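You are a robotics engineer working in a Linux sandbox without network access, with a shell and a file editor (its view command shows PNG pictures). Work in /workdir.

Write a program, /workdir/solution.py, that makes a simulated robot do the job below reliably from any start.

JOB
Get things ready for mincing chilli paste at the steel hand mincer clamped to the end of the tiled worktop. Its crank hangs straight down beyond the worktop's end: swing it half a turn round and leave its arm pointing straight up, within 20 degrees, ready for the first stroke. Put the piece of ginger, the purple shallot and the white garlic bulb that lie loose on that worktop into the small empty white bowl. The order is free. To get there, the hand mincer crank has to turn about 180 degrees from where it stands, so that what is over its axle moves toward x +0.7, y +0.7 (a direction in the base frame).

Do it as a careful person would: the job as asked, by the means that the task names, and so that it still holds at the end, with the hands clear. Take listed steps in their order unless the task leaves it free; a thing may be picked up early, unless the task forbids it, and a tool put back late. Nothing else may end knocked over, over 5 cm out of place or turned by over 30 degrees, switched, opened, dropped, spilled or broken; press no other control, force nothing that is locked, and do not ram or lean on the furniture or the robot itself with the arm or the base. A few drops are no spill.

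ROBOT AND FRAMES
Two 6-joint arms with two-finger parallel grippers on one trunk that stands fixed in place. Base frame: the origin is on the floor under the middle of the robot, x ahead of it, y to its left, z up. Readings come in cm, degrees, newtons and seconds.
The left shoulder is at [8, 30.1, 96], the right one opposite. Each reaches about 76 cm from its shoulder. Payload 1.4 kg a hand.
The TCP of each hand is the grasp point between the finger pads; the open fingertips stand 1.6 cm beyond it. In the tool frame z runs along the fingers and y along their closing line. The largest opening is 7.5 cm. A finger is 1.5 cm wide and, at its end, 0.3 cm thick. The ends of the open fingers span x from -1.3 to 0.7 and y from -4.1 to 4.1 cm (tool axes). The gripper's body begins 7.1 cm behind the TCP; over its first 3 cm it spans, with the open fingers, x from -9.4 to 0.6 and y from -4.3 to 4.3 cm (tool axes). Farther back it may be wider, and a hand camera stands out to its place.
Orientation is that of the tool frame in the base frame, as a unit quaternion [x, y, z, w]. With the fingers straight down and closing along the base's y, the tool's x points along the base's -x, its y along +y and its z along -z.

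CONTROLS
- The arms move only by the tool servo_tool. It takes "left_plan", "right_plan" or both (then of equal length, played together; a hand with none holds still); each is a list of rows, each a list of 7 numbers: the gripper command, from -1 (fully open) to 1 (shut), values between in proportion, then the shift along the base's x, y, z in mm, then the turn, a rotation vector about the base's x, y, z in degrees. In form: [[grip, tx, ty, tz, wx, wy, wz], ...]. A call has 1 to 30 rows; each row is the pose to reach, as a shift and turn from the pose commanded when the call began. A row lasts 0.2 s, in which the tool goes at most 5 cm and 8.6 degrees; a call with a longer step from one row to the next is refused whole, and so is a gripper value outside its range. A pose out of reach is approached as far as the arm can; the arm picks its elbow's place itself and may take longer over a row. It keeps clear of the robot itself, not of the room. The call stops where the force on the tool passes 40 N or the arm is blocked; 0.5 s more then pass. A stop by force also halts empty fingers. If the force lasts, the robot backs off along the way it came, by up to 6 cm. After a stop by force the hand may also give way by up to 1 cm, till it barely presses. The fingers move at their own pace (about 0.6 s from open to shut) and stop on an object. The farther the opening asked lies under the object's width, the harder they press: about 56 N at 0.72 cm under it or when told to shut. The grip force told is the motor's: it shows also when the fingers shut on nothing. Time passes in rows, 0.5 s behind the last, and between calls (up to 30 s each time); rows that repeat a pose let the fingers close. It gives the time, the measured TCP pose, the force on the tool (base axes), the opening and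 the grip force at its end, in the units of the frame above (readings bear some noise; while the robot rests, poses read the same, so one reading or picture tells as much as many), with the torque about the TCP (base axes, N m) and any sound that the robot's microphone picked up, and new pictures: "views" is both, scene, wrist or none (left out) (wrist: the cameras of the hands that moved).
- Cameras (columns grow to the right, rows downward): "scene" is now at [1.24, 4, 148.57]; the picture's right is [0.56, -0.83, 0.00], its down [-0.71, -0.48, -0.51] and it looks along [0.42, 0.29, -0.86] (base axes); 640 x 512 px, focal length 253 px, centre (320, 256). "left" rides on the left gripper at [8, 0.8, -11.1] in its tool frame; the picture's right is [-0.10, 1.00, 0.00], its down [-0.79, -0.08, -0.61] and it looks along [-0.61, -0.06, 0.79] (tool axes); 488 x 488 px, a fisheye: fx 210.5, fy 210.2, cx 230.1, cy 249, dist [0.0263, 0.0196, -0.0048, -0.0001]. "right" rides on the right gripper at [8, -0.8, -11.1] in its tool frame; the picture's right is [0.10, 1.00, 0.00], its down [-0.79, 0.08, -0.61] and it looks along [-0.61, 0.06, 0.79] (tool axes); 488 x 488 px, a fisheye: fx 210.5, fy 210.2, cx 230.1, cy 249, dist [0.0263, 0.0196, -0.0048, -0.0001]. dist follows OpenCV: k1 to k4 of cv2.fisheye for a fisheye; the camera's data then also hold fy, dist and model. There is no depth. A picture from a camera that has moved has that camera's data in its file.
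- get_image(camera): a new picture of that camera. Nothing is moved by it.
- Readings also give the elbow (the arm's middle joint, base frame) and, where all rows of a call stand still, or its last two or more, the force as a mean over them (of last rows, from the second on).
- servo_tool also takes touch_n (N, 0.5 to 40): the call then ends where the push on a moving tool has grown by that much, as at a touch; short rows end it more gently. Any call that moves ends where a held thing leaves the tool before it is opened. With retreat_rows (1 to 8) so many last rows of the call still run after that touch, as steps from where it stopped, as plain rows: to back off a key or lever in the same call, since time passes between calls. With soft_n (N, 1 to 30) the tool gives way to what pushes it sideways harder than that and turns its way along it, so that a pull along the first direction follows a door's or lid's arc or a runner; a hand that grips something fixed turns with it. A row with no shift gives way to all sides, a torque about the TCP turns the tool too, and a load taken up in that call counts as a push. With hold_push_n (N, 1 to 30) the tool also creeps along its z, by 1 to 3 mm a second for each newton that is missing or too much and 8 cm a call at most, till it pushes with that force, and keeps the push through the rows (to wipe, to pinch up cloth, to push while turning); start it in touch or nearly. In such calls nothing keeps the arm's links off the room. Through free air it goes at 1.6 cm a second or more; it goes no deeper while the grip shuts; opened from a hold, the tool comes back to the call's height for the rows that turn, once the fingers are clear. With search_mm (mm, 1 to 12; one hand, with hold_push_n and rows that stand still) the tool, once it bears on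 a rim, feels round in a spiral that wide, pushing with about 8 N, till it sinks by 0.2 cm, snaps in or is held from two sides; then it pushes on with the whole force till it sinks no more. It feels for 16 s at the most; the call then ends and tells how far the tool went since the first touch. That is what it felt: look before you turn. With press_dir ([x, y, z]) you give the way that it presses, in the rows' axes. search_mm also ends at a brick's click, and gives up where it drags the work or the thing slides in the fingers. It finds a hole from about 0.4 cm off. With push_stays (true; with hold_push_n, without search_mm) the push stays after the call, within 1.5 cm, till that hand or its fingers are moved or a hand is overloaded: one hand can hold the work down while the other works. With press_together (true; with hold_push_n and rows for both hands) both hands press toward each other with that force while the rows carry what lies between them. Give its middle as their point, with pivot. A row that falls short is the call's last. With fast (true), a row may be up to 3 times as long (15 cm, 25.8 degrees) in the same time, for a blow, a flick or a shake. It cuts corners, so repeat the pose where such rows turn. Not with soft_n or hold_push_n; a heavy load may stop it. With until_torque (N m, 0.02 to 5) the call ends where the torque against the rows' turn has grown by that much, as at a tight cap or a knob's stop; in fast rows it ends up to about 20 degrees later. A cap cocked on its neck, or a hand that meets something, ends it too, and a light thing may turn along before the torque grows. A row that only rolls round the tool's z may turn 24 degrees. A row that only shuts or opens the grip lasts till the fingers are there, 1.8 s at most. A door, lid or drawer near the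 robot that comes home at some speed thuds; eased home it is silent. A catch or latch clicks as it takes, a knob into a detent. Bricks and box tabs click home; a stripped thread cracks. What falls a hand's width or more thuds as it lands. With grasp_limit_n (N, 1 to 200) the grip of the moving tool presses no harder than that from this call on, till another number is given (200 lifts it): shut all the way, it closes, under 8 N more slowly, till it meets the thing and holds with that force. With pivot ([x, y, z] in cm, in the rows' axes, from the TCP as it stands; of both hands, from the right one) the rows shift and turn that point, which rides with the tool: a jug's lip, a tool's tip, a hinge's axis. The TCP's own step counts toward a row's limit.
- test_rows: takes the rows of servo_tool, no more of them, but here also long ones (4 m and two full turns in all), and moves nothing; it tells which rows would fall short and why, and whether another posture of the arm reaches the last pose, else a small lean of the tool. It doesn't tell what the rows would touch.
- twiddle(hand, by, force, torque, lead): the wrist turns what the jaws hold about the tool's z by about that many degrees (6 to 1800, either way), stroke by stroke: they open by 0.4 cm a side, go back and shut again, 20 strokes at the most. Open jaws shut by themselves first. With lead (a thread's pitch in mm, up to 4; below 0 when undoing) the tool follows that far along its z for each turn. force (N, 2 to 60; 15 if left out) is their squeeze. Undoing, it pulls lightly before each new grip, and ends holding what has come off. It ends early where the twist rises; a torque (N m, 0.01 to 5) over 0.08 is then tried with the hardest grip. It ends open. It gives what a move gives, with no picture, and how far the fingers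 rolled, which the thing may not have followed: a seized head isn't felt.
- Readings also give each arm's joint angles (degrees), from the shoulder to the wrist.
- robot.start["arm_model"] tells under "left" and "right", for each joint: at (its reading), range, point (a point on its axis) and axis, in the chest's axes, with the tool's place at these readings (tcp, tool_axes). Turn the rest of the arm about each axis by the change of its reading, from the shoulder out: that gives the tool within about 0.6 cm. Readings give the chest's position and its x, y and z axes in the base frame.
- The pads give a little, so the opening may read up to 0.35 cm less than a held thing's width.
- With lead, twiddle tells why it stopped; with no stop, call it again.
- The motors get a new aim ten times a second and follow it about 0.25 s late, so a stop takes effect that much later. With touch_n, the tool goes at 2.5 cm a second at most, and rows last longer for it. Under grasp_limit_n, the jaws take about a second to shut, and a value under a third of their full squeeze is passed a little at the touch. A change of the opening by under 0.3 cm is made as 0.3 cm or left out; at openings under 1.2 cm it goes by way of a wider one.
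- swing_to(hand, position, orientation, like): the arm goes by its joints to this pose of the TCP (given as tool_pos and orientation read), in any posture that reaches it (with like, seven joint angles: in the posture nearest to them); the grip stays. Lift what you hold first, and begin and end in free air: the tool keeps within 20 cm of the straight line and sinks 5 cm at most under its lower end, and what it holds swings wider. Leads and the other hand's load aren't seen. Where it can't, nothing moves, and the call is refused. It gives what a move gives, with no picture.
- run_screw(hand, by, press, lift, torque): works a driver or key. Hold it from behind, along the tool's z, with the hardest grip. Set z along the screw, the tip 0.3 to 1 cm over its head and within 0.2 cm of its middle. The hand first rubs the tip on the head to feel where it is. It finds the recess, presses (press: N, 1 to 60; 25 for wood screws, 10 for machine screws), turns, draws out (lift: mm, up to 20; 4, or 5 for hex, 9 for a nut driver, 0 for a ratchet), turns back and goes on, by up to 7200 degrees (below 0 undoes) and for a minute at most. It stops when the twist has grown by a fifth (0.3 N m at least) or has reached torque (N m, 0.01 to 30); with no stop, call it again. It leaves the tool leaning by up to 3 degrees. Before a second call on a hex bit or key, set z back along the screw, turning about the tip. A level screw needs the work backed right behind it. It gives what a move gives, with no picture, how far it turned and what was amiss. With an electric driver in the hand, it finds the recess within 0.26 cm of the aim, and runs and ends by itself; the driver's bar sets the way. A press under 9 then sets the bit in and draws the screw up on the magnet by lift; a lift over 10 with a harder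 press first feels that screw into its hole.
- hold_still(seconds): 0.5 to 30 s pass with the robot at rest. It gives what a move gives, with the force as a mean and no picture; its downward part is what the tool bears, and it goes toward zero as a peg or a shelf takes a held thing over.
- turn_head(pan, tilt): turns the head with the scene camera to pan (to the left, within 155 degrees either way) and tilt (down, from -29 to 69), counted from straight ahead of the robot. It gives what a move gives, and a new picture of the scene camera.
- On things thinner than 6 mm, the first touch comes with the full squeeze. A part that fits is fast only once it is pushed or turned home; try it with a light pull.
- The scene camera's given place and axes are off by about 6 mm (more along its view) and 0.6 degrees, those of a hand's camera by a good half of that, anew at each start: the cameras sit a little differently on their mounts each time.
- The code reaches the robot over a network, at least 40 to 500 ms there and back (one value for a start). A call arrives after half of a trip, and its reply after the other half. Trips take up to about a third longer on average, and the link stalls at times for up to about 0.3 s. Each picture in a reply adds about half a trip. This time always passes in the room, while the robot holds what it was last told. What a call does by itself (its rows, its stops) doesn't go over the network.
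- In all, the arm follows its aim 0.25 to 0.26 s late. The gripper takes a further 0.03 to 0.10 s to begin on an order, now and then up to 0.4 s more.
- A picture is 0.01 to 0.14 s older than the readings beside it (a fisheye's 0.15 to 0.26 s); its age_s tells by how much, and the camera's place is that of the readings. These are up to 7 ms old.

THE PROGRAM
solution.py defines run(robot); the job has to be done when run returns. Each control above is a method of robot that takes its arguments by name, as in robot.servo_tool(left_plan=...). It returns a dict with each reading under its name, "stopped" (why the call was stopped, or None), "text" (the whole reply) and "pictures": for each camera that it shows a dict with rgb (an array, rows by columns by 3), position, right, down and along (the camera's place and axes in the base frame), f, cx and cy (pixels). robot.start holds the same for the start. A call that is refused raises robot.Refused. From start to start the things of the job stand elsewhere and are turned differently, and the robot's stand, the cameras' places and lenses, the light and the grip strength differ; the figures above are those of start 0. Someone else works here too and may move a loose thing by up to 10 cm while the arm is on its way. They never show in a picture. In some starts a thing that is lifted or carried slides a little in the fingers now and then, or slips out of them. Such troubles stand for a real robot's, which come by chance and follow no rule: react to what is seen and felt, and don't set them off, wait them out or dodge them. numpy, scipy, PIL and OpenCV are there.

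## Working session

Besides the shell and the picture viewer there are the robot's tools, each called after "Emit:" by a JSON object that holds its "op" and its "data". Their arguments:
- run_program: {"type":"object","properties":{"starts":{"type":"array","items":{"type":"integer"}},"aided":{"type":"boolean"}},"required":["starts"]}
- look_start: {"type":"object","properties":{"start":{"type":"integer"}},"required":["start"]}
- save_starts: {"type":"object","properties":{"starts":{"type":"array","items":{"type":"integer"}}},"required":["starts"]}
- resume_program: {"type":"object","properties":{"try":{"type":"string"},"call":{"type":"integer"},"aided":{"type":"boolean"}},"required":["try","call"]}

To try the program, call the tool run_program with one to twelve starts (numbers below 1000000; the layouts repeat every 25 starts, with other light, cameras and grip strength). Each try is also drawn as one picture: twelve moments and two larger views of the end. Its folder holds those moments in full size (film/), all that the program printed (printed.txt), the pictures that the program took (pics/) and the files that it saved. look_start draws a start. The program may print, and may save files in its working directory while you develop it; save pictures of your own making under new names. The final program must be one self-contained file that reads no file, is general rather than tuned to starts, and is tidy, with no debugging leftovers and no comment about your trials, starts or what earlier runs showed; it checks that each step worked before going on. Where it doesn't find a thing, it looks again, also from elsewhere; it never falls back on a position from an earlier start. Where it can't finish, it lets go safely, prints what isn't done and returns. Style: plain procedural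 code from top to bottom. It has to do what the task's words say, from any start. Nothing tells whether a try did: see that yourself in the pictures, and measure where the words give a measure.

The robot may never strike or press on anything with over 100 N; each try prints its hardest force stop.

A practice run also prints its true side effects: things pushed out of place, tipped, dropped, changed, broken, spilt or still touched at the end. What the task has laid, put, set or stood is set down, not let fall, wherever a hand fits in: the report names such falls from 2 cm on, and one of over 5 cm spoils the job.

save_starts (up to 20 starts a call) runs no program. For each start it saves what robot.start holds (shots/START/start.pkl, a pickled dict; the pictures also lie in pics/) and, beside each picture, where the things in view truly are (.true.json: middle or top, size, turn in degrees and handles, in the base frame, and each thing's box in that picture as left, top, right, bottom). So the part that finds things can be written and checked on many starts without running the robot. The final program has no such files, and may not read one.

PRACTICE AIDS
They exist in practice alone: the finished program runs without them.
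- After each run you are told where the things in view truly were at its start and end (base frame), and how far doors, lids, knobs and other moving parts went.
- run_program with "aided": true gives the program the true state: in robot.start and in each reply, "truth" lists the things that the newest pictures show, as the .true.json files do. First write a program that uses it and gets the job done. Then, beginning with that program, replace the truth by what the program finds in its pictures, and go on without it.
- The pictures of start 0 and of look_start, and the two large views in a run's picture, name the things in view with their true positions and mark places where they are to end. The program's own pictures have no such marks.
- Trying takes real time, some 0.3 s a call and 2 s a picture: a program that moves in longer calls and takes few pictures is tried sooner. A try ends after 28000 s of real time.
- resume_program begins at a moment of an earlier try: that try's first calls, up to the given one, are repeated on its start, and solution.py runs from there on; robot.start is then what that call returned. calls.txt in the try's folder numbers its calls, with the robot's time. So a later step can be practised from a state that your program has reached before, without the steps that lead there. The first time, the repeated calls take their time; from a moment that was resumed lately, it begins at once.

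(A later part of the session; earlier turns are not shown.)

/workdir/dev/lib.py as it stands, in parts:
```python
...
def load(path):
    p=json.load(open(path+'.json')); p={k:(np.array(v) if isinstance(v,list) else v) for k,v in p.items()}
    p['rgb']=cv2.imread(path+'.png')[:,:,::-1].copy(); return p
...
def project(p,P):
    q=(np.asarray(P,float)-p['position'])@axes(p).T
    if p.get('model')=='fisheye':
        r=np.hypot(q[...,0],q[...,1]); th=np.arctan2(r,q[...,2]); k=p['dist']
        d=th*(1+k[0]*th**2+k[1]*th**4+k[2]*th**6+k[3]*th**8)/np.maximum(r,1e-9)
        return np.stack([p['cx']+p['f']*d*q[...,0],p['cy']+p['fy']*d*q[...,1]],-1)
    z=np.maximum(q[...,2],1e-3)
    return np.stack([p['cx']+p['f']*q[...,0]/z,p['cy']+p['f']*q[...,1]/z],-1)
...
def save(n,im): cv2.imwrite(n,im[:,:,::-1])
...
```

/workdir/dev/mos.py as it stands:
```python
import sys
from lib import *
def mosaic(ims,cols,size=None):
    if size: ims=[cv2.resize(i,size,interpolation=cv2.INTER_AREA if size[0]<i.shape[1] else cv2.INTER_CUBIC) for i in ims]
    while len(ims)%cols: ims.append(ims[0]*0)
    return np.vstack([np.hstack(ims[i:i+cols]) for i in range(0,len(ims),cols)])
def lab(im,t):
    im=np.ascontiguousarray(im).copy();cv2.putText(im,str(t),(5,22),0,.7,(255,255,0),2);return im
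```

View /workdir/dev/m.png

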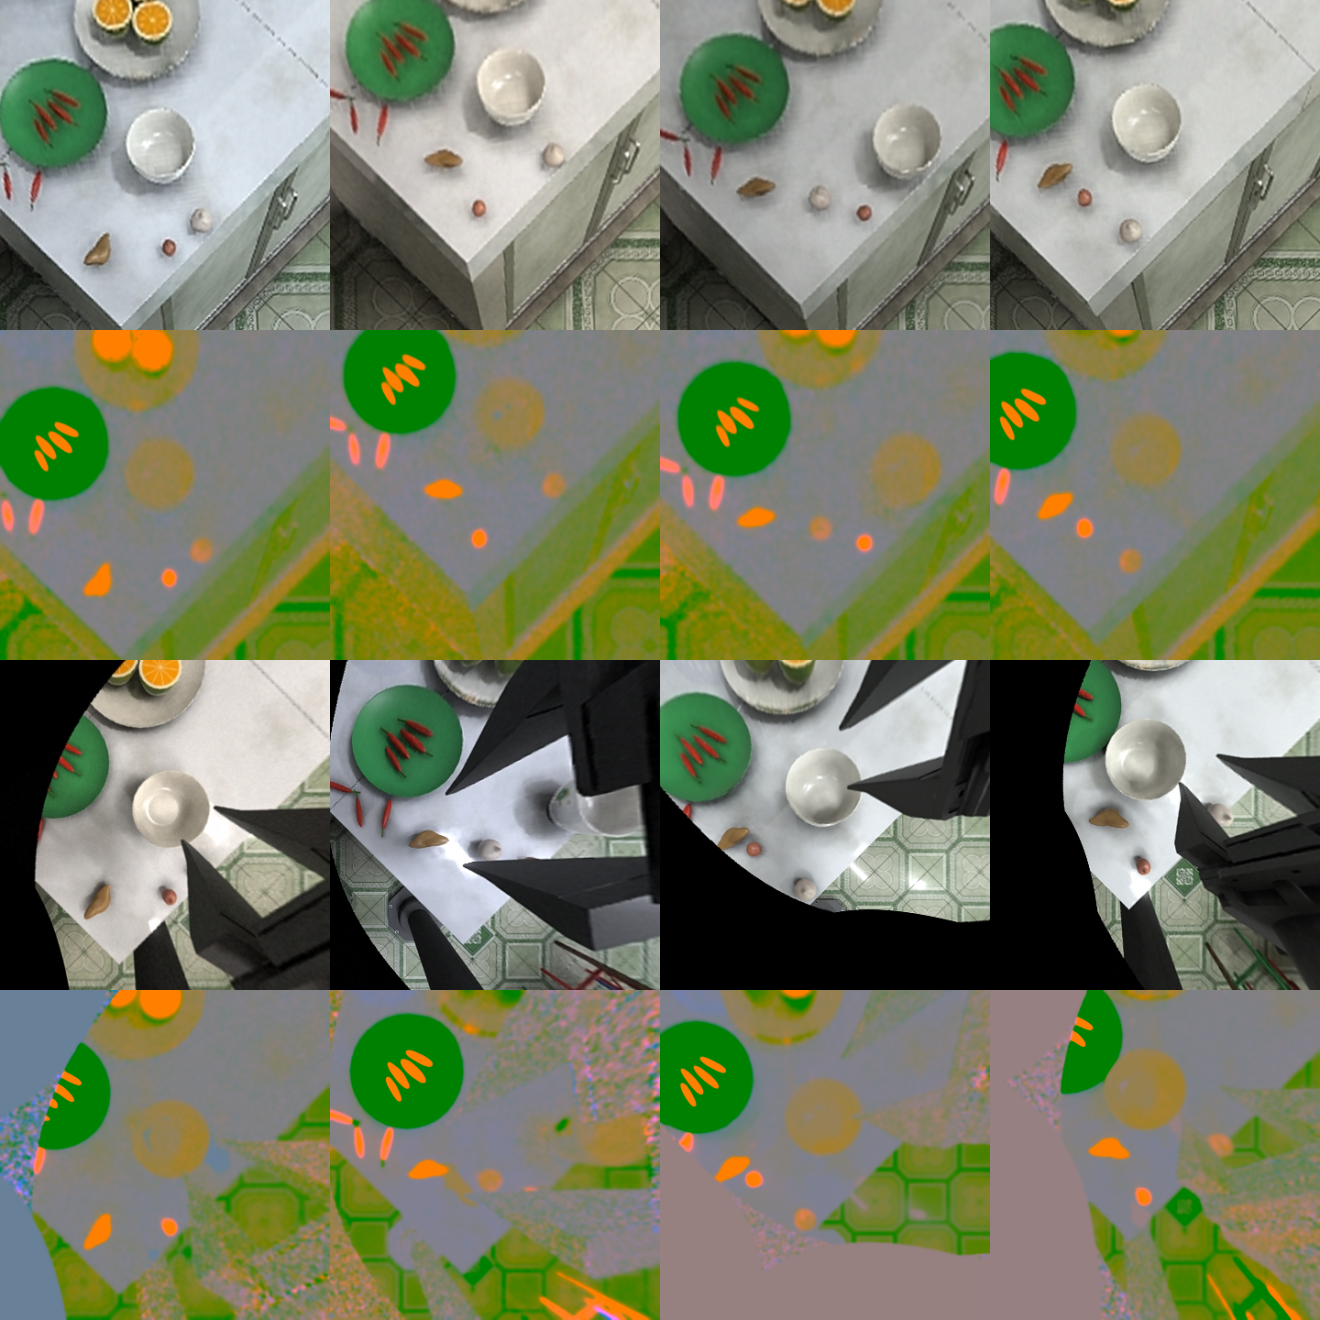

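```bash
cd /workdir/dev; python3 -c "
from mos import *
np.set_printoptions(suppress=True,linewidth=220,precision=2)
rows=[];tips=[]
for s in range(40):
    st=pickle.load(open('../shots/%d/start.pkl'%s,'rb'))
    T={t['name']:t for t in json.load(open('../shots/%d/pics/000_right.true.json'%s))['things']}
    r=[]
    for c in ['scene','left','right']:
        p=st['pictures'][c];g=np.array(T['garlic']['centre']);X,Y=np.meshgrid(np.arange(-4,14,.5),np.arange(0,20,.5))
        uv=project(p,np.stack([g[0]+X,g[1]+Y,X*0+73.9],-1)).reshape(-1,2).astype(int).clip(0,487)
        px=p['rgb'][uv[:,1],uv[:,0]].astype(float);px=px[px[:,1]>.8*np.percentile(px[:,1],85)]
        r.append(np.median(px,0))
    rows.append(np.concatenate(r))
    for h in ['left','right']:
        p=st['pictures'][h];P=np.array(st[h+'_tool_pos']);R=Rot.from_quat(st[h+'_orientation'])
        m=R.inv().apply(p['position']-P)
        if s<3: print(h,m)
rows=np.array(rows);print(rows.min(0),rows.max(0),np.median(rows,0),sep='\n')
for s in [0,12,7,19]:
    L=pickle.load(open('../runs/010_start%d/log.pkl'%s,'rb'))
    e=[e for e in L if e['tag']=='sceneL'][0];p=e['pictures']['scene'];T={t['name']:t for t in e['truth']}
    uv=project(p,T['hand mincer crank']['handles'][0]).astype(int);w=np.log(p['rgb'][uv[1]-6:uv[1]+7,uv[0]-6:uv[0]+7].reshape(-1,3)+6.)
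    c=np.c_[w[:,0]-w[:,1],w[:,1]-w[:,2],w[:,1]];print('grip',np.median(c[c[:,0]>.2],0),np.median(c[c[:,0]<.1],0))
for r in ['007_start0','007_start12']:
  L=pickle.load(open('../runs/%s/log.pkl'%r,'rb'))
  for e in L:
    if e['tag'] in('pre10','at'):
      w=np.log(e['pictures']['left']['rgb'][150:330,180:300].reshape(-1,3)+6.);c=np.c_[w[:,0]-w[:,1],w[:,1]-w[:,2],w[:,1]];print('grip',np.median(c[c[:,0]>.2],0),np.median(c[c[:,0]<.1],0))
ims=[]
for s in range(12):
    st=pickle.load(open('../shots/%d/start.pkl'%s,'rb'));h=['left','right'][s%2];p=st['pictures'][h];P=np.array(st[h+'_tool_pos']);R=Rot.from_quat(st[h+'_orientation'])
    im=cv2.resize(p['rgb'][195:265,155:305],None,fx=3,fy=3,interpolation=cv2.INTER_CUBIC)
    for uv in project(p,P+R.apply([[.65,3.85,1.6],[.65,-3.85,1.6]])): cv2.circle(im,tuple(int(x) for x in (uv-[155,195]+.5)*3),2,(255,0,255),-1)
    ims.append(im)
save('m.png',mosaic(ims,3))
"
```

```text
left [  8.04   0.78 -11.16]
right [  8.14  -0.81 -11.06]
left [  8.11   0.81 -11.13]
right [  7.93  -0.69 -11.  ]
left [  8.07   0.76 -11.18]
right [  8.12  -0.98 -10.99]
[127. 126. 120. 153. 152. 143. 171. 176. 169.]
[252.  255.  255.  233.5 237.5 235.  250.  243.  238. ]
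[189.5 192.5 190.  189.  192.5 196.5 201.  203.5 204.5]
grip [0.23 0.27 4.54] [-0.01  0.02  4.76]
grip [0.28 0.31 4.53] [0.06 0.07 4.65]
grip [0.26 0.3  4.39] [0.02 0.06 4.5 ]
grip [0.26 0.33 4.46] [0.02 0.07 4.63]
grip [0.33 0.41 4.23] [0.05 0.06 4.79]
grip [0.34 0.44 4.09] [0.05 0.07 4.76]
grip [0.28 0.39 4.3 ] [0.   0.04 4.81]
grip [0.29 0.42 3.91] [0.   0.04 4.79]
```

View /workdir/dev/m.png

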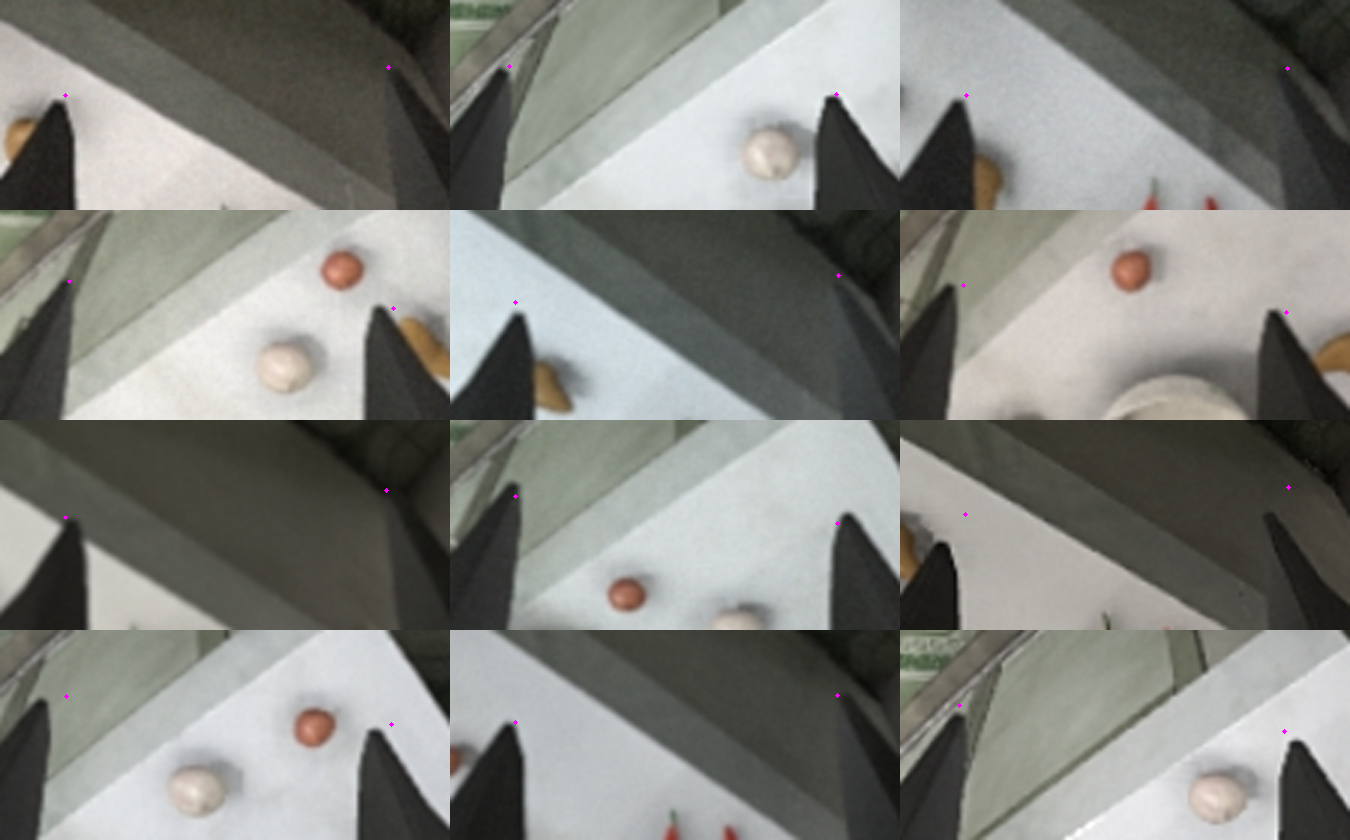

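```bash
cd /workdir; ls; ls dev runs; cat dev/lib.py dev/kin.py dev/base.py
```

```text
__pycache__
dev
pics
runs
shots
solution.py
start0
dev:
base.py
data.pkl
data2.pkl
e1.py
e2.py
e3.py
e4.py
err.pkl
fit.py
fit2.py
kin.py
lib.py
m.png
m2.png
man.pkl
man.py
mos.py
reg.py
tab.py

runs:
002_start1
004_start0
005_start4
006_start0
007_start0
007_start12
008_start0
008_start12
008_start19
008_start7
009_start0
009_start12
009_start19
009_start7
010_start0
010_start12
010_start19
010_start7
import json,pickle,glob,numpy as np,cv2
from scipy.spatial.transform import Rotation as Rot
def load(path):
    p=json.load(open(path+'.json')); p={k:(np.array(v) if isinstance(v,list) else v) for k,v in p.items()}
    p['rgb']=cv2.imread(path+'.png')[:,:,::-1].copy(); return p
def axes(p): return np.array([p['right'],p['down'],p['along']],float)
def project(p,P):
    q=(np.asarray(P,float)-p['position'])@axes(p).T
    if p.get('model')=='fisheye':
        r=np.hypot(q[...,0],q[...,1]); th=np.arctan2(r,q[...,2]); k=p['dist']
        d=th*(1+k[0]*th**2+k[1]*th**4+k[2]*th**6+k[3]*th**8)/np.maximum(r,1e-9)
        return np.stack([p['cx']+p['f']*d*q[...,0],p['cy']+p['fy']*d*q[...,1]],-1)
    z=np.maximum(q[...,2],1e-3)
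    return np.stack([p['cx']+p['f']*q[...,0]/z,p['cy']+p['f']*q[...,1]/z],-1)
def ray(p,uv):
    uv=np.asarray(uv,float)
    x=(uv[...,0]-p['cx'])/p['f']; y=(uv[...,1]-p['cy'])/p.get('fy',p['f'])
    if p.get('model')=='fisheye':
        d=np.hypot(x,y); th=d.copy(); k=p['dist']
        for _ in range(10): th=d/(1+k[0]*th**2+k[1]*th**4+k[2]*th**6+k[3]*th**8)
        s=np.sin(th)/np.maximum(d,1e-9); v=np.stack([x*s,y*s,np.cos(th)],-1)
    else:
        v=np.stack([x,y,np.ones_like(x)],-1); v/=np.linalg.norm(v,axis=-1,keepdims=True)
    return v@axes(p)
def onz(p,uv,z):
    v=ray(p,uv); t=(z-p['position'][2])/v[...,2]; return p['position']+v*t[...,None]
def top(p,z,x0,x1,y0,y1,s):
    X,Y=np.meshgrid(np.arange(x1,x0,-1/s),np.arange(y1,y0,-1/s),indexing='ij')
    uv=project(p,np.stack([X,Y,np.full_like(X,z)],-1)).astype(np.float32)
    return cv2.remap(p['rgb'],uv[...,0],uv[...,1],cv2.INTER_CUBIC)
def save(n,im): cv2.imwrite(n,im[:,:,::-1])
def tri(obs):
    A=np.zeros((3,3));b=np.zeros(3)
    for p,uv in obs:
        v=ray(p,np.array(uv,float));M=np.eye(3)-np.outer(v,v);A+=M;b+=M@p['position']
    return np.linalg.solve(A,b)
U=np.array([.7071,.7071,0]);A=np.array([-.7071,.7071,0])
import numpy as np,pickle
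from scipy.spatial.transform import Rotation as Rot
from scipy.optimize import least_squares
ST=pickle.load(open('/workdir/shots/0/start.pkl','rb'))
def fk(hand,q,st=ST,pts=False):
    m=st['arm_model'][hand];R=np.eye(3);t=np.zeros(3);P=[]
    for i in range(7):
        p=np.array(m['point'][i]);P.append(R@p+t)
        if i==2: continue
        a=np.array(m['axis'][i]);a/=np.linalg.norm(a)
        Ri=Rot.from_rotvec(a*np.radians(q[i]-m['at'][i])).as_matrix()
        t=t+R@(p-Ri@p);R=R@Ri
    c=np.array(st['chest position'])
    T=Rot.from_matrix(R@np.array(m['tool_axes']).T)
    if pts: return R@m['tcp']+t+c,T,np.array(P)+c
    return R@m['tcp']+t+c,T
def ik(hand,pos,R,q0=None,margin=0):
    m=ST['arm_model'][hand];idx=[0,1,3,4,5,6];rg=np.array(m['range'])[idx]
    q0=np.array(m['at'] if q0 is None else q0)
    def full(x): q=np.zeros(7);q[idx]=x;return q
    def f(x):
        p,T=fk(hand,full(x));return np.r_[p-pos,(T*R.inv()).as_rotvec(degrees=True)*.3]
    lo,hi=rg[:,0]+margin,rg[:,1]-margin
    r=least_squares(f,np.clip(q0[idx],lo+1e-3,hi-1e-3),bounds=(lo,hi))
    return full(r.x),np.linalg.norm(r.fun)
DOWN=Rot.from_quat([0,1,0,0])
def ori(head,tilt,roll=0): return Rot.from_euler('z',head,degrees=True)*Rot.from_euler('y',-tilt,degrees=True)*DOWN*Rot.from_euler('z',roll,degrees=True)
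IDX=[0,1,3,4,5,6]
def jac(hand,q):
    p,R=fk(hand,q);J=[]
    for i in IDX:
        q2=np.array(q,float);q2[i]+=.01;p2,R2=fk(hand,q2)
        J.append(np.r_[(p2-p)/100,(R2*R.inv()).as_rotvec()]/np.radians(.01))
    return np.array(J).T
import numpy as np, pickle, cv2
from scipy.spatial.transform import Rotation as Rot
DOWN=Rot.from_quat([0,1,0,0])
U=np.array([.7071,.7071,0]);A=np.array([-.7071,.7071,0]);Z=np.array([0,0,1.])
def ori(head,tilt,roll=0): return Rot.from_euler('z',head,degrees=True)*Rot.from_euler('y',-tilt,degrees=True)*DOWN*Rot.from_euler('z',roll,degrees=True)
LOG=[]
S={}
def note(r,tag=''):
    for k,v in r.items():
        if k not in('pictures','text'): S[k]=v
    LOG.append(dict(S,tag=tag,pictures=r.get('pictures')))
    return r
def dump(): pickle.dump(LOG,open('log.pkl','wb'))
def pose(hand): return np.array(S[hand+'_tool_pos']),Rot.from_quat(S[hand+'_orientation'])
CMD={}
def cmd(hand): return CMD.setdefault(hand,pose(hand))
def brief(hand,tag=''):
    print(tag,'t',S['clock'],S[hand+'_tool_pos'],'F',S[hand+'_contact_force'],'T',S[hand+'_torque'],'gap',S[hand+'_finger_gap'],S[hand+'_grasp_force'],np.round(S[hand+'_joint angles']).astype(int).tolist(),S['stopped'] or '')
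def path(robot,hand,poses,grip=-1,views='none',tag='',step=3,**kw):
    p0,R0=cmd(hand); pa,Ra=p0,R0; rows=[]
    for pb,Rb in poses:
        d=np.array(pb)-pa; w=(Rb*Ra.inv()).as_rotvec(degrees=True)
        n=int(max(np.linalg.norm(d)/step,np.linalg.norm(w)/7.5))+1
        for k in range(1,n+1):
            Rk=Rot.from_rotvec(w*k/n,degrees=True)*Ra
            rows.append([grip,*((pa+d*k/n-p0)*10),*(Rk*R0.inv()).as_rotvec(degrees=True)])
        pa,Ra=np.array(pb),Rb
    if views!='none': rows+=[rows[-1]]*min(4,30-len(rows))
    r=note(robot.servo_tool(**{hand+'_plan':[[float(x) for x in r] for r in rows]},views=views,**kw),tag)
    CMD[hand]=pose(hand) if r['stopped'] else (pa,Ra)
    LOG[-1]['cmd']=dict(CMD)
    p,R=pose(hand)
    brief(hand,tag+' e%s r%s'%((p-pa).round(1).tolist(),(R*Ra.inv()).as_rotvec(degrees=True).round(1).tolist()))
    return r
def go(robot,hand,pos,R,**kw): return path(robot,hand,[(np.array(pos,float),R)],**kw)
def truth(name):
    return TR.get(name)
TR={}
def upd(r):
    for t in r.get('truth') or []: TR[t['name']]=t
```

```bash
cd /workdir; cat dev/man.py dev/fit2.py dev/reg.py; cat dev/e4.py
```

```text
from reg import *
LSD=cv2.createLineSegmentDetector()
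def segs(p):
    g=cv2.cvtColor(p['rgb'],cv2.COLOR_RGB2GRAY)
    s=LSD.detect(g)[0][:,0].astype(float);a,b=s[:,:2],s[:,2:];m=(a+b)/2
    ok=(np.hypot(m[:,0]-230,m[:,1]-249)<238)&(np.linalg.norm(a-b,axis=1)>10)
    dk=cv2.dilate(cv2.morphologyEx((p['rgb'].max(2)<75).astype(np.uint8),cv2.MORPH_OPEN,np.ones((7,7))),np.ones((9,9)))
    ok&=~((abs(m[:,0]-228)<140)&(m[:,1]>205)&(dk[m[:,1].astype(int).clip(0,487),m[:,0].astype(int).clip(0,487)]>0))
    a,b=a[ok],b[ok];va,vb=ray(p,a),ray(p,b);n=np.cross(va,vb);l=np.linalg.norm(n,axis=1)
    mid=va+vb;mid/=np.linalg.norm(mid,axis=1)[:,None]
    return n/l[:,None],l*215,mid,a,b
D=np.array([U,A,[0,0,1]])
def manhattan(p):
    n,l,mid,a,b=segs(p);R=Rot.identity()
    for sig in [6,5,4,3,2,1.5,1,.7,.5,.5,.5]:
        N=R.apply(n);M=R.apply(mid);sn=np.sqrt(1-(M@D.T)**2)+1e-3
        e=np.degrees(N@D.T)/sn;k=abs(e).argmin(1);i=np.arange(len(k));r=e[i,k]
        s2=sig**2+(20/l)**2
        w=np.minimum(l,60)/20/s2/(1+r**2/s2)**2*(sn[i,k]>.25)
        J=np.cross(N,D[k])/sn[i,k,None];H=(J*w[:,None]).T@J+np.eye(3)/25
        R=Rot.from_rotvec(-np.linalg.solve(H,(J*w[:,None]).T@r+R.as_rotvec(degrees=True)/25),degrees=True)*R
    return R,np.sqrt(np.diag(np.linalg.inv(H))),(a,b,k,r**2<3*s2)
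if __name__=='__main__':
  ims=[];out=[]
  for s in [0,12,7,19]:
    L=pickle.load(open('../runs/010_start%d/log.pkl'%s,'rb'))
    for e in L:
      for h,p in (e['pictures'] or {}).items():
        if h=='scene': continue
        R,sd,(a,b,k,inl)=manhattan(p);q=e[h+'_joint angles']
        Jw=jac(h,q)[3:];x=R.as_rotvec(degrees=True)
        y=np.linalg.solve(Jw[:,[3,4,5]],x)
        if s in(0,12): print(s,h[0],e['tag'].ljust(13),x,'sd',sd.max().round(2),'pitch,yaw,roll',y,np.round(q)[IDX].astype(int))
        out.append((s,h,e['tag'],x,sd,q))
        if s==12 and len(ims)<8 and e['tag']:
          im=p['rgb'].copy()
          for u,v,kk,i in zip(a,b,k,inl):
            if i: cv2.line(im,tuple(u.astype(int)),tuple(v.astype(int)),[(255,0,0),(0,200,0),(0,0,255)][kk],1)
          ims.append(im)
  pickle.dump(out,open('man.pkl','wb'))
from man import *
DATA=pickle.load(open('data.pkl','rb'))
def campose(h,d,x):
    q=d['q'].copy();p0,R0=fk(h,q);q[IDX]+=x[:6];p1,R1=fk(h,q)
    dR=R1*R0.inv();c=d['tcp']+p1-p0+dR.apply(d['p']['position']-d['tcp'])+R1.apply(x[9:12])
    return c,dR*Rot.from_rotvec(R0.apply(x[6:9]),degrees=True),p1-p0
for (s,h),ds in DATA.items():
    x=np.zeros(12);sig=np.r_[1,1,1,3,3,3,.4,.4,.4,.3,.3,.3]
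    for gate in [0,6,4,3,2]:
        for d in ds:
            LM,pl=landmarks(d['TR'],d['TR']['hand mincer crank']['pivot']);c,R,_=campose(h,d,x);M=[]
            for n,P,area,w in LM:
                r=np.linalg.norm(P-c);e=(P-c)/r
                cand=[(np.degrees(np.arccos(min(1,R.apply(v)@e))),v) for v,a in d['B'][n] if .3<a/(area*(215/r)**2)<2]
                if cand:
                    a,v=min(cand,key=lambda t:t[0])
                    if a<gate: M.append((P,v,w,n))
            d['M']=M
        def f(x,split=False):
            o=[];b=[]
            for d in ds:
                c,R,_=campose(h,d,x);o.append((R*d['R'].inv()).as_rotvec(degrees=True))
                for P,v,w,n in d['M']: b.append(w*np.degrees(np.cross(R.apply(v),(P-c)/np.linalg.norm(P-c))))
            if split: return np.array(o),np.array(b)
            return np.r_[x/sig,np.ravel(o)/.4,np.ravel(b)/.7]
        x=least_squares(f,x,loss='soft_l1').x
    o,b=f(x,True)
    print(s,h,'off',x[:6],'cam',x[6:],'ori rms',np.sqrt((o**2).mean(0)),'bear',len(b),np.median(np.linalg.norm(b,axis=1)).round(2),'tcp err',np.mean([campose(h,d,x)[2] for d in ds],0))
    for d in ds:
        c,R,_=campose(h,d,x);p=dict(d['p']);p['position']=c
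        for k in['right','down','along']: p[k]=d['R'].apply(p[k])
        d['pc']=p
pickle.dump(DATA,open('data2.pkl','wb'))
from mos import *
from kin import *
np.set_printoptions(suppress=True,linewidth=220,precision=2)
def blobs(p):
    im=cv2.GaussianBlur(p['rgb'].astype(np.float32),(0,0),.7)+3
    hsv=cv2.cvtColor(im/258,cv2.COLOR_RGB2HSV);H,S,V=hsv.transpose(2,0,1);H=(H+60)%360-60
    dark=(V<.3)&(S<.3); dark=cv2.morphologyEx(dark.astype(np.uint8),cv2.MORPH_OPEN,np.ones((5,5)))
    near=cv2.dilate(dark,np.ones((5,5)))>0
    out={}
    for n,m in dict(chilli=(S>.5)&(H>-20)&(H<12)&(V>.2),shallot=(S>.3)&(H>-10)&(H<24)&(V>.15),ginger=(S>.33)&(H>24)&(H<48)&(V>.15),orange=(S>.65)&(H>25)&(H<50)&(V>.55),plate=(S>.4)&(H>115)&(H<165)&(V>.15)).items():
        m=cv2.morphologyEx(m.astype(np.uint8),cv2.MORPH_CLOSE,np.ones((3,3)))
        out[n]=[]
        for c in cv2.findContours(m,cv2.RETR_EXTERNAL,cv2.CHAIN_APPROX_NONE)[0]:
            if cv2.contourArea(c)<(25 if n!='plate' else 500): continue
            c=c[:,0];ok=~near[c[:,1],c[:,0]]&(np.hypot(c[:,0]-230,c[:,1]-249)<243)&(c.min(1)>1)&(c.max(1)<486)
            if n=='plate': out[n].append(ray(p,c[ok][::6]));continue
            if not ok.all(): continue
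            f=np.zeros_like(m);cv2.fillPoly(f,[c],1);yy,xx=np.nonzero(f)
            v=ray(p,np.c_[xx,yy]).mean(0);out[n].append((v/np.linalg.norm(v),len(xx)))
    return out
def register(p,tcp,LM,plate):
    B=blobs(p);x=np.zeros(6)
    def cam(x):
        R=Rot.from_rotvec(x[3:],degrees=True);return tcp+x[:3]+R.apply(p['position']-tcp),R
    for gate in [9,6,4,2.5]:
        c,R=cam(x);M=[]
        for n,P,area,w in LM:
            d=np.linalg.norm(P-c);e=(P-c)/d
            cand=[(np.degrees(np.arccos(min(1,R.apply(v)@e))),v) for v,a in B[n] if .3<a/(area*(215/d)**2)<2]
            if cand:
                a,v=min(cand,key=lambda t:t[0])
                if a<gate: M.append((P,v,w,n))
        pl=np.zeros((0,3))
        for V in B['plate']:
            if len(V)<10: continue
            W=R.apply(V);Q=c+W*((plate[2]-c[2])/W[:,2])[:,None]
            if np.median(abs(np.linalg.norm(Q-plate,axis=1)-10))<6 and len(V)>len(pl): pl=V
        def f(x):
            c,R=cam(x);r=[x[:3]/3,x[3:]/8]
            for P,v,w,n in M: r.append(w*np.degrees(np.cross(R.apply(v),(P-c)/np.linalg.norm(P-c)))/.4)
            if len(pl):
                a=np.linspace(0,2*np.pi,721);E=plate+10*np.c_[np.cos(a),np.sin(a),0*a]-c;E/=np.linalg.norm(E,axis=1)[:,None]
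                W=R.apply(pl);k=(W@E[:-1].T).argmax(1);nn=np.cross(E[k],E[k+1]);nn/=np.linalg.norm(nn,axis=1)[:,None]
                r.append(np.degrees((nn*W).sum(1))/.4*np.sqrt(8/len(pl)))
            return np.concatenate(r)
        r=least_squares(f,x,loss='soft_l1');x=r.x
    sd=np.sqrt(np.diag(np.linalg.inv(r.jac.T@r.jac)))
    return x,sd,M,len(pl),r.cost,cam(x)
def landmarks(TR,piv):
    o=np.array(piv)-[61.8,49.9,88.4];LM=[]
    for P,y in [([53.2,28.5,74.5],165),([53.6,33.8,74.4],6),([58.5,38,74.5],-109)]:
        LM.append(('chilli',np.array(P)+o+CH*np.array([np.cos(np.radians(y)),np.sin(np.radians(y)),0]),4.5,1))
    for P in OR: LM.append(('orange',P+o,20,.7))
    LM.append(('shallot',np.array(TR['shallot']['centre'])-[0,0,.15],6.3,1))
    LM.append(('ginger',np.array(TR['ginger']['centre']),16,.5))
    return LM,np.array([65.8,24.7,76.2])+o
CH=-.6;OR=[]
if __name__=='__main__':
  out=[]
  for s in [0,12,7,19]:
    L=pickle.load(open('../runs/010_start%d/log.pkl'%s,'rb'));TR={}
    for e in L:
      for t in e['truth']: TR[t['name']]=t
      for h,p in (e['pictures'] or {}).items():
        if h=='scene' or not e['tag']: continue
        LM,pl=landmarks(TR,TR['hand mincer crank']['pivot'])
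        x,sd,M,n,cost,(c,R)=register(p,np.array(e[h+'_tool_pos']),LM,pl)
        if sd[:3].max()<.6:
          print(s,h[0],e['tag'].ljust(13),x,'sd',sd[:3].max().round(2),len(M),n,round(cost,1),np.round(e[h+'_joint angles'])[IDX].astype(int))
          out.append((s,h,e['tag'],x,sd,e[h+'_joint angles'],cost))
  pickle.dump(out,open('err.pkl','wb'))
def reach_tilt(hand,P,roll):
    b=np.array([6,30 if hand=='left' else -30]);head=np.degrees(np.arctan2(*(P[:2]-b)[::-1]))
    for t in range(0,70,2):
        R=ori(head,t,roll);W=P+R.apply([-4.45,0,-16.6]);w=W-7.43*R.apply([0,0,1])
        if np.hypot(np.linalg.norm(w[:2]-b)-2,w[2]-96)<48.8: break
    return R
def run(robot):
    note(robot.start); upd(robot.start)
    go(robot,'right',[26,-35,99],DOWN)
    go(robot,'left',[26,0,99],ori(-45,0))
    note(robot.turn_head(pan=35,tilt=50),'sceneL');upd(S)
    go(robot,'left',[28,37,99],ori(15,0))
    note(robot.turn_head(pan=10,tilt=54),'scene');upd(S)
    for hand in ['left','right']:
        sg=1 if hand=='left' else -1
        for n,roll in [('ginger',60*sg),('shallot',0),('garlic',0)]:
            P=np.array(TR[n]['centre']);R=reach_tilt(hand,P+[0,0,3],roll);z=R.apply([0,0,1])
            go(robot,hand,P-7*z+[0,0,3],R,views='wrist',tag=n+'11')
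            go(robot,hand,P-5*z,R,views='wrist',tag=n+'5')
            go(robot,hand,P-7*z+[0,0,3],R)
        for roll in [100*sg,0,-100*sg]:
            P=np.array(TR['sauce bowl']['centre']);R=reach_tilt(hand,P+[0,0,2],roll);z=R.apply([0,0,1])
            go(robot,hand,P+[0,0,6]-7*z,R,views='wrist',tag='bowl%d'%roll,grip=0)
            if roll: go(robot,hand,P+[0,0,5]-1*z,R,views='wrist',tag='bowlnear%d'%roll,grip=0)
            if roll: go(robot,hand,P+[0,0,6]-7*z,R,grip=0)
        go(robot,hand,[28,37*sg,99],ori(15*sg,0))
    dump()
```

View /workdir/start0/pics/000_scene.png

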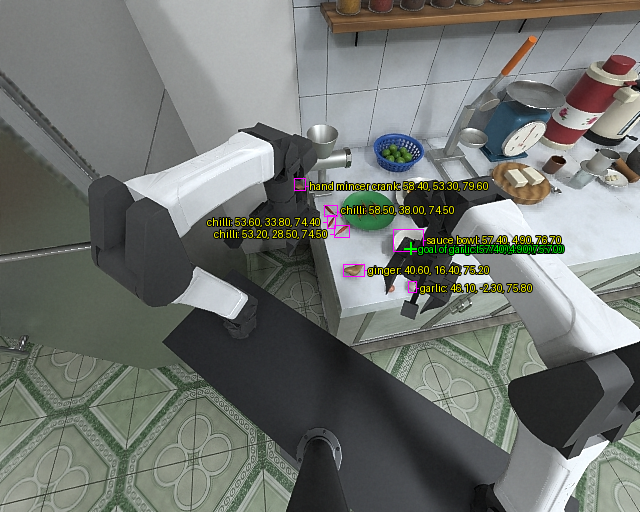

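```bash
cd /workdir; cat dev/mos.py; cat dev/e3.py; ls runs/010_start0 runs/010_start0/pics | head -70; python3 -c "
import pickle
s=pickle.load(open('shots/0/start.pkl','rb'))
print(s.keys()); print(s['arm_model'])
print(s['text'])
"
```

```text
import sys
from lib import *
def mosaic(ims,cols,size=None):
    if size: ims=[cv2.resize(i,size,interpolation=cv2.INTER_AREA if size[0]<i.shape[1] else cv2.INTER_CUBIC) for i in ims]
    while len(ims)%cols: ims.append(ims[0]*0)
    return np.vstack([np.hstack(ims[i:i+cols]) for i in range(0,len(ims),cols)])
def lab(im,t):
    im=np.ascontiguousarray(im).copy();cv2.putText(im,str(t),(5,22),0,.7,(255,255,0),2);return im
def run(robot):
    note(robot.start); upd(robot.start)
    go(robot,'right',[28,-35,99],DOWN)
    note(robot.get_image(camera='scene'));upd(S)
    c=TR['hand mincer crank'];H=np.array(c['handles'][0]);C=H+[0,0,11]
    go(robot,'left',H-22*U+[0,0,18],ori(45,30,0),tag='far')
    R=ori(45,70,-90);z=R.apply([0,0,1])
    go(robot,'left',H-10*z+[0,0,2],R,views='wrist',tag='pre10')
    go(robot,'left',H-4*z,R,views='wrist',tag='pre4')
    go(robot,'left',H+1.0*z,R,views='wrist',tag='at',step=1.5)
    path(robot,'left',[cmd('left')]*3,grip=1,grasp_limit_n=10,views='wrist',tag='grip')
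    off=pose('left')[0]-H
    print('off',off)
    def at(d): return C+off-11*np.sin(np.radians(d))*U-11*np.cos(np.radians(d))*Z
    for d in range(0,180,30):
        r=path(robot,'left',[(at(d+k*5),R) for k in range(1,7)],grip=1,views='wrist',tag='turn%d'%(d+30));upd(r)
        v=pose('left')[0]-off-C
        print('   est',np.degrees(np.arctan2(-v@U,-v[2])).round(1),'now',TR['hand mincer crank']['now'],TR['hand mincer crank']['handles'])
    r=path(robot,'left',[cmd('left')]*6,grip=-1,views='wrist',tag='open');upd(r)
    print('   now',TR['hand mincer crank']['now'])
    r=go(robot,'left',cmd('left')[0]-8*z,R,views='both',tag='back');upd(r)
    print('   now',TR['hand mincer crank']['now'])
    robot.hold_still(seconds=30)
    dump()
runs/010_start0:
calls.txt
film
film.png
log.pkl
pics
printed.txt
solution.py

runs/010_start0/pics:
000_left.json
000_left.png
000_right.json
000_right.png
000_scene.json
000_scene.png
004_scene.json
004_scene.png
006_scene.json
006_scene.png
007_left.json
007_left.png
008_left.json
008_left.png
011_left.json
011_left.png
012_left.json
012_left.png
015_left.json
015_left.png
016_left.json
016_left.png
019_left.json
019_left.png
020_left.json
020_left.png
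023_left.json
023_left.png
025_left.json
025_left.png
026_left.json
026_left.png
030_right.json
030_right.png
032_right.json
032_right.png
034_right.json
034_right.png
036_right.json
036_right.png
038_right.json
038_right.png
039_right.json
039_right.png
042_right.json
042_right.png
044_right.json
044_right.png
046_right.json
046_right.png
048_right.json
048_right.png
049_right.json
049_right.png
dict_keys(['stopped', 'text', 'clock', 'left_tool_pos', 'left_orientation', 'left_contact_force', 'left_torque', 'left_finger_gap', 'left_grasp_force', 'left_joint angles', 'left_elbow', 'right_tool_pos', 'right_orientation', 'right_contact_force', 'right_torque', 'right_finger_gap', 'right_grasp_force', 'right_joint angles', 'right_elbow', 'chest position', 'chest axes', 'head pan, tilt', 'pictures', 'arm_model'])
{'left': {'at': [-2.86, -10.26, 0.0, 112.83, 77.77, 89.71, -3.35], 'range': [[-148.0, 173.0], [-88.0, 118.0], [0.0, 0.0], [2.0, 175.0], [-88.0, 88.0], [2.0, 178.0], [-118.0, 118.0]], 'point': [[6.0, 30.0, -4.09], [8.0, 30.1, 0.0], [8.0, 30.1, 0.0], [3.3, 29.86, 25.98], [28.49, 31.12, 26.5], [32.39, 31.32, 19.07], [28.42, 31.1, 15.57]], 'axis': [[0.0, 0.0, -1.0], [-0.0499, 0.9988, 0.0], [0.0, 0.0, 0.0], [-0.0499, 0.9988, 0.0], [-0.0499, 0.9988, 0.0], [0.9987, 0.0499, -0.0061], [0.0059, 0.0054, 1.0]], 'slides': [False, False, False, False, False, False, False], 'tcp': [23.95, 31.07, 2.5], 'tool_axes': [[-0.9999, 0.0085, 0.0058], [0.0085, 1.0, -0.0054], [-0.0059, -0.0054, -1.0]]}, 'right': {'at': [50.92, 30.78, 0.0, 63.27, 83.66, 89.38, 50.69], 'range': [[-148.0, 173.0], [-88.0, 118.0], [0.0, 0.0], [2.0, 175.0], [-88.0, 88.0], [2.0, 178.0], [-118.0, 118.0]], 'point': [[6.0, -30.0, -4.09], [7.26, -28.45, 0.0], [7.26, -28.45, 0.0], [15.78, -17.96, 22.68], [31.45, 1.34, 26.93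], [34.13, 4.63, 19.7], [31.7, 1.7, 16.01]], 'axis': [[0.0, 0.0, 1.0], [-0.7763, 0.6304, 0.0], [0.0, 0.0, 0.0], [-0.7763, 0.6304, 0.0], [-0.7763, 0.6304, 0.0], [-0.6299, -0.7756, -0.0399], [0.0167, 0.0377, -0.9991]], 'slides': [False, False, False, False, False, False, False], 'tcp': [27.52, 2.18, 2.85], 'tool_axes': [[-0.9999, -0.0039, -0.0169], [-0.0046, 0.9993, 0.0377], [0.0167, 0.0377, -0.9991]]}}
clock: 0.0
left_tool_pos: [23.94, 31.06, 98.51]
left_orientation: [0.004, 1.0, -0.003, -0.003]
left_contact_force: [-0.3, -0.5, 0.2]
left_torque: [-0.01, -0.01, -0.02]
left_finger_gap: 7.5
left_grasp_force: 0.0
left_joint angles: [-2.9, -10.3, 0.0, 112.8, 77.8, 89.7, -3.3]
left_elbow: [3.31, 29.9, 122.01]
right_tool_pos: [27.52, 2.18, 98.85]
right_orientation: [-0.002, 1.0, 0.019, 0.009]
right_contact_force: [0.7, -0.3, -0.2]
right_torque: [0.02, 0.0, 0.0]
right_finger_gap: 7.5
right_grasp_force: 0.1
right_joint angles: [50.9, 30.8, 0.0, 63.3, 83.7, 89.4, 50.7]
right_elbow: [15.78, -18.0, 118.7]
chest position: [-0.01, -0.01, 96.0]
chest axes: [[1.0, 0.0, 0.0], [0.0, 1.0, 0.0], [0.0, 0.0, 1.0]]
head pan, tilt: [34.4, 59.0]
```

```bash
cd /workdir/dev; cat > v1.py <<'E'
from mos import *
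L=pickle.load(open('../runs/010_start0/log.pkl','rb'))
ims=[]
for e in L:
    for h,p in (e['pictures'] or {}).items():
        if e['tag'] in('scene','sceneL'): ims.append(lab(p['rgb'],e['tag']))
a=np.hstack(ims)
ims=[]
for e in L:
    for h,p in (e['pictures'] or {}).items():
        if h=='right' and e['tag'] : ims.append(lab(p['rgb'],e['tag']))
b=mosaic(ims[:8],4,(320,320))
save('m.png',np.vstack([a,b]))
E
python3 v1.py
```

```text
(no output)
```

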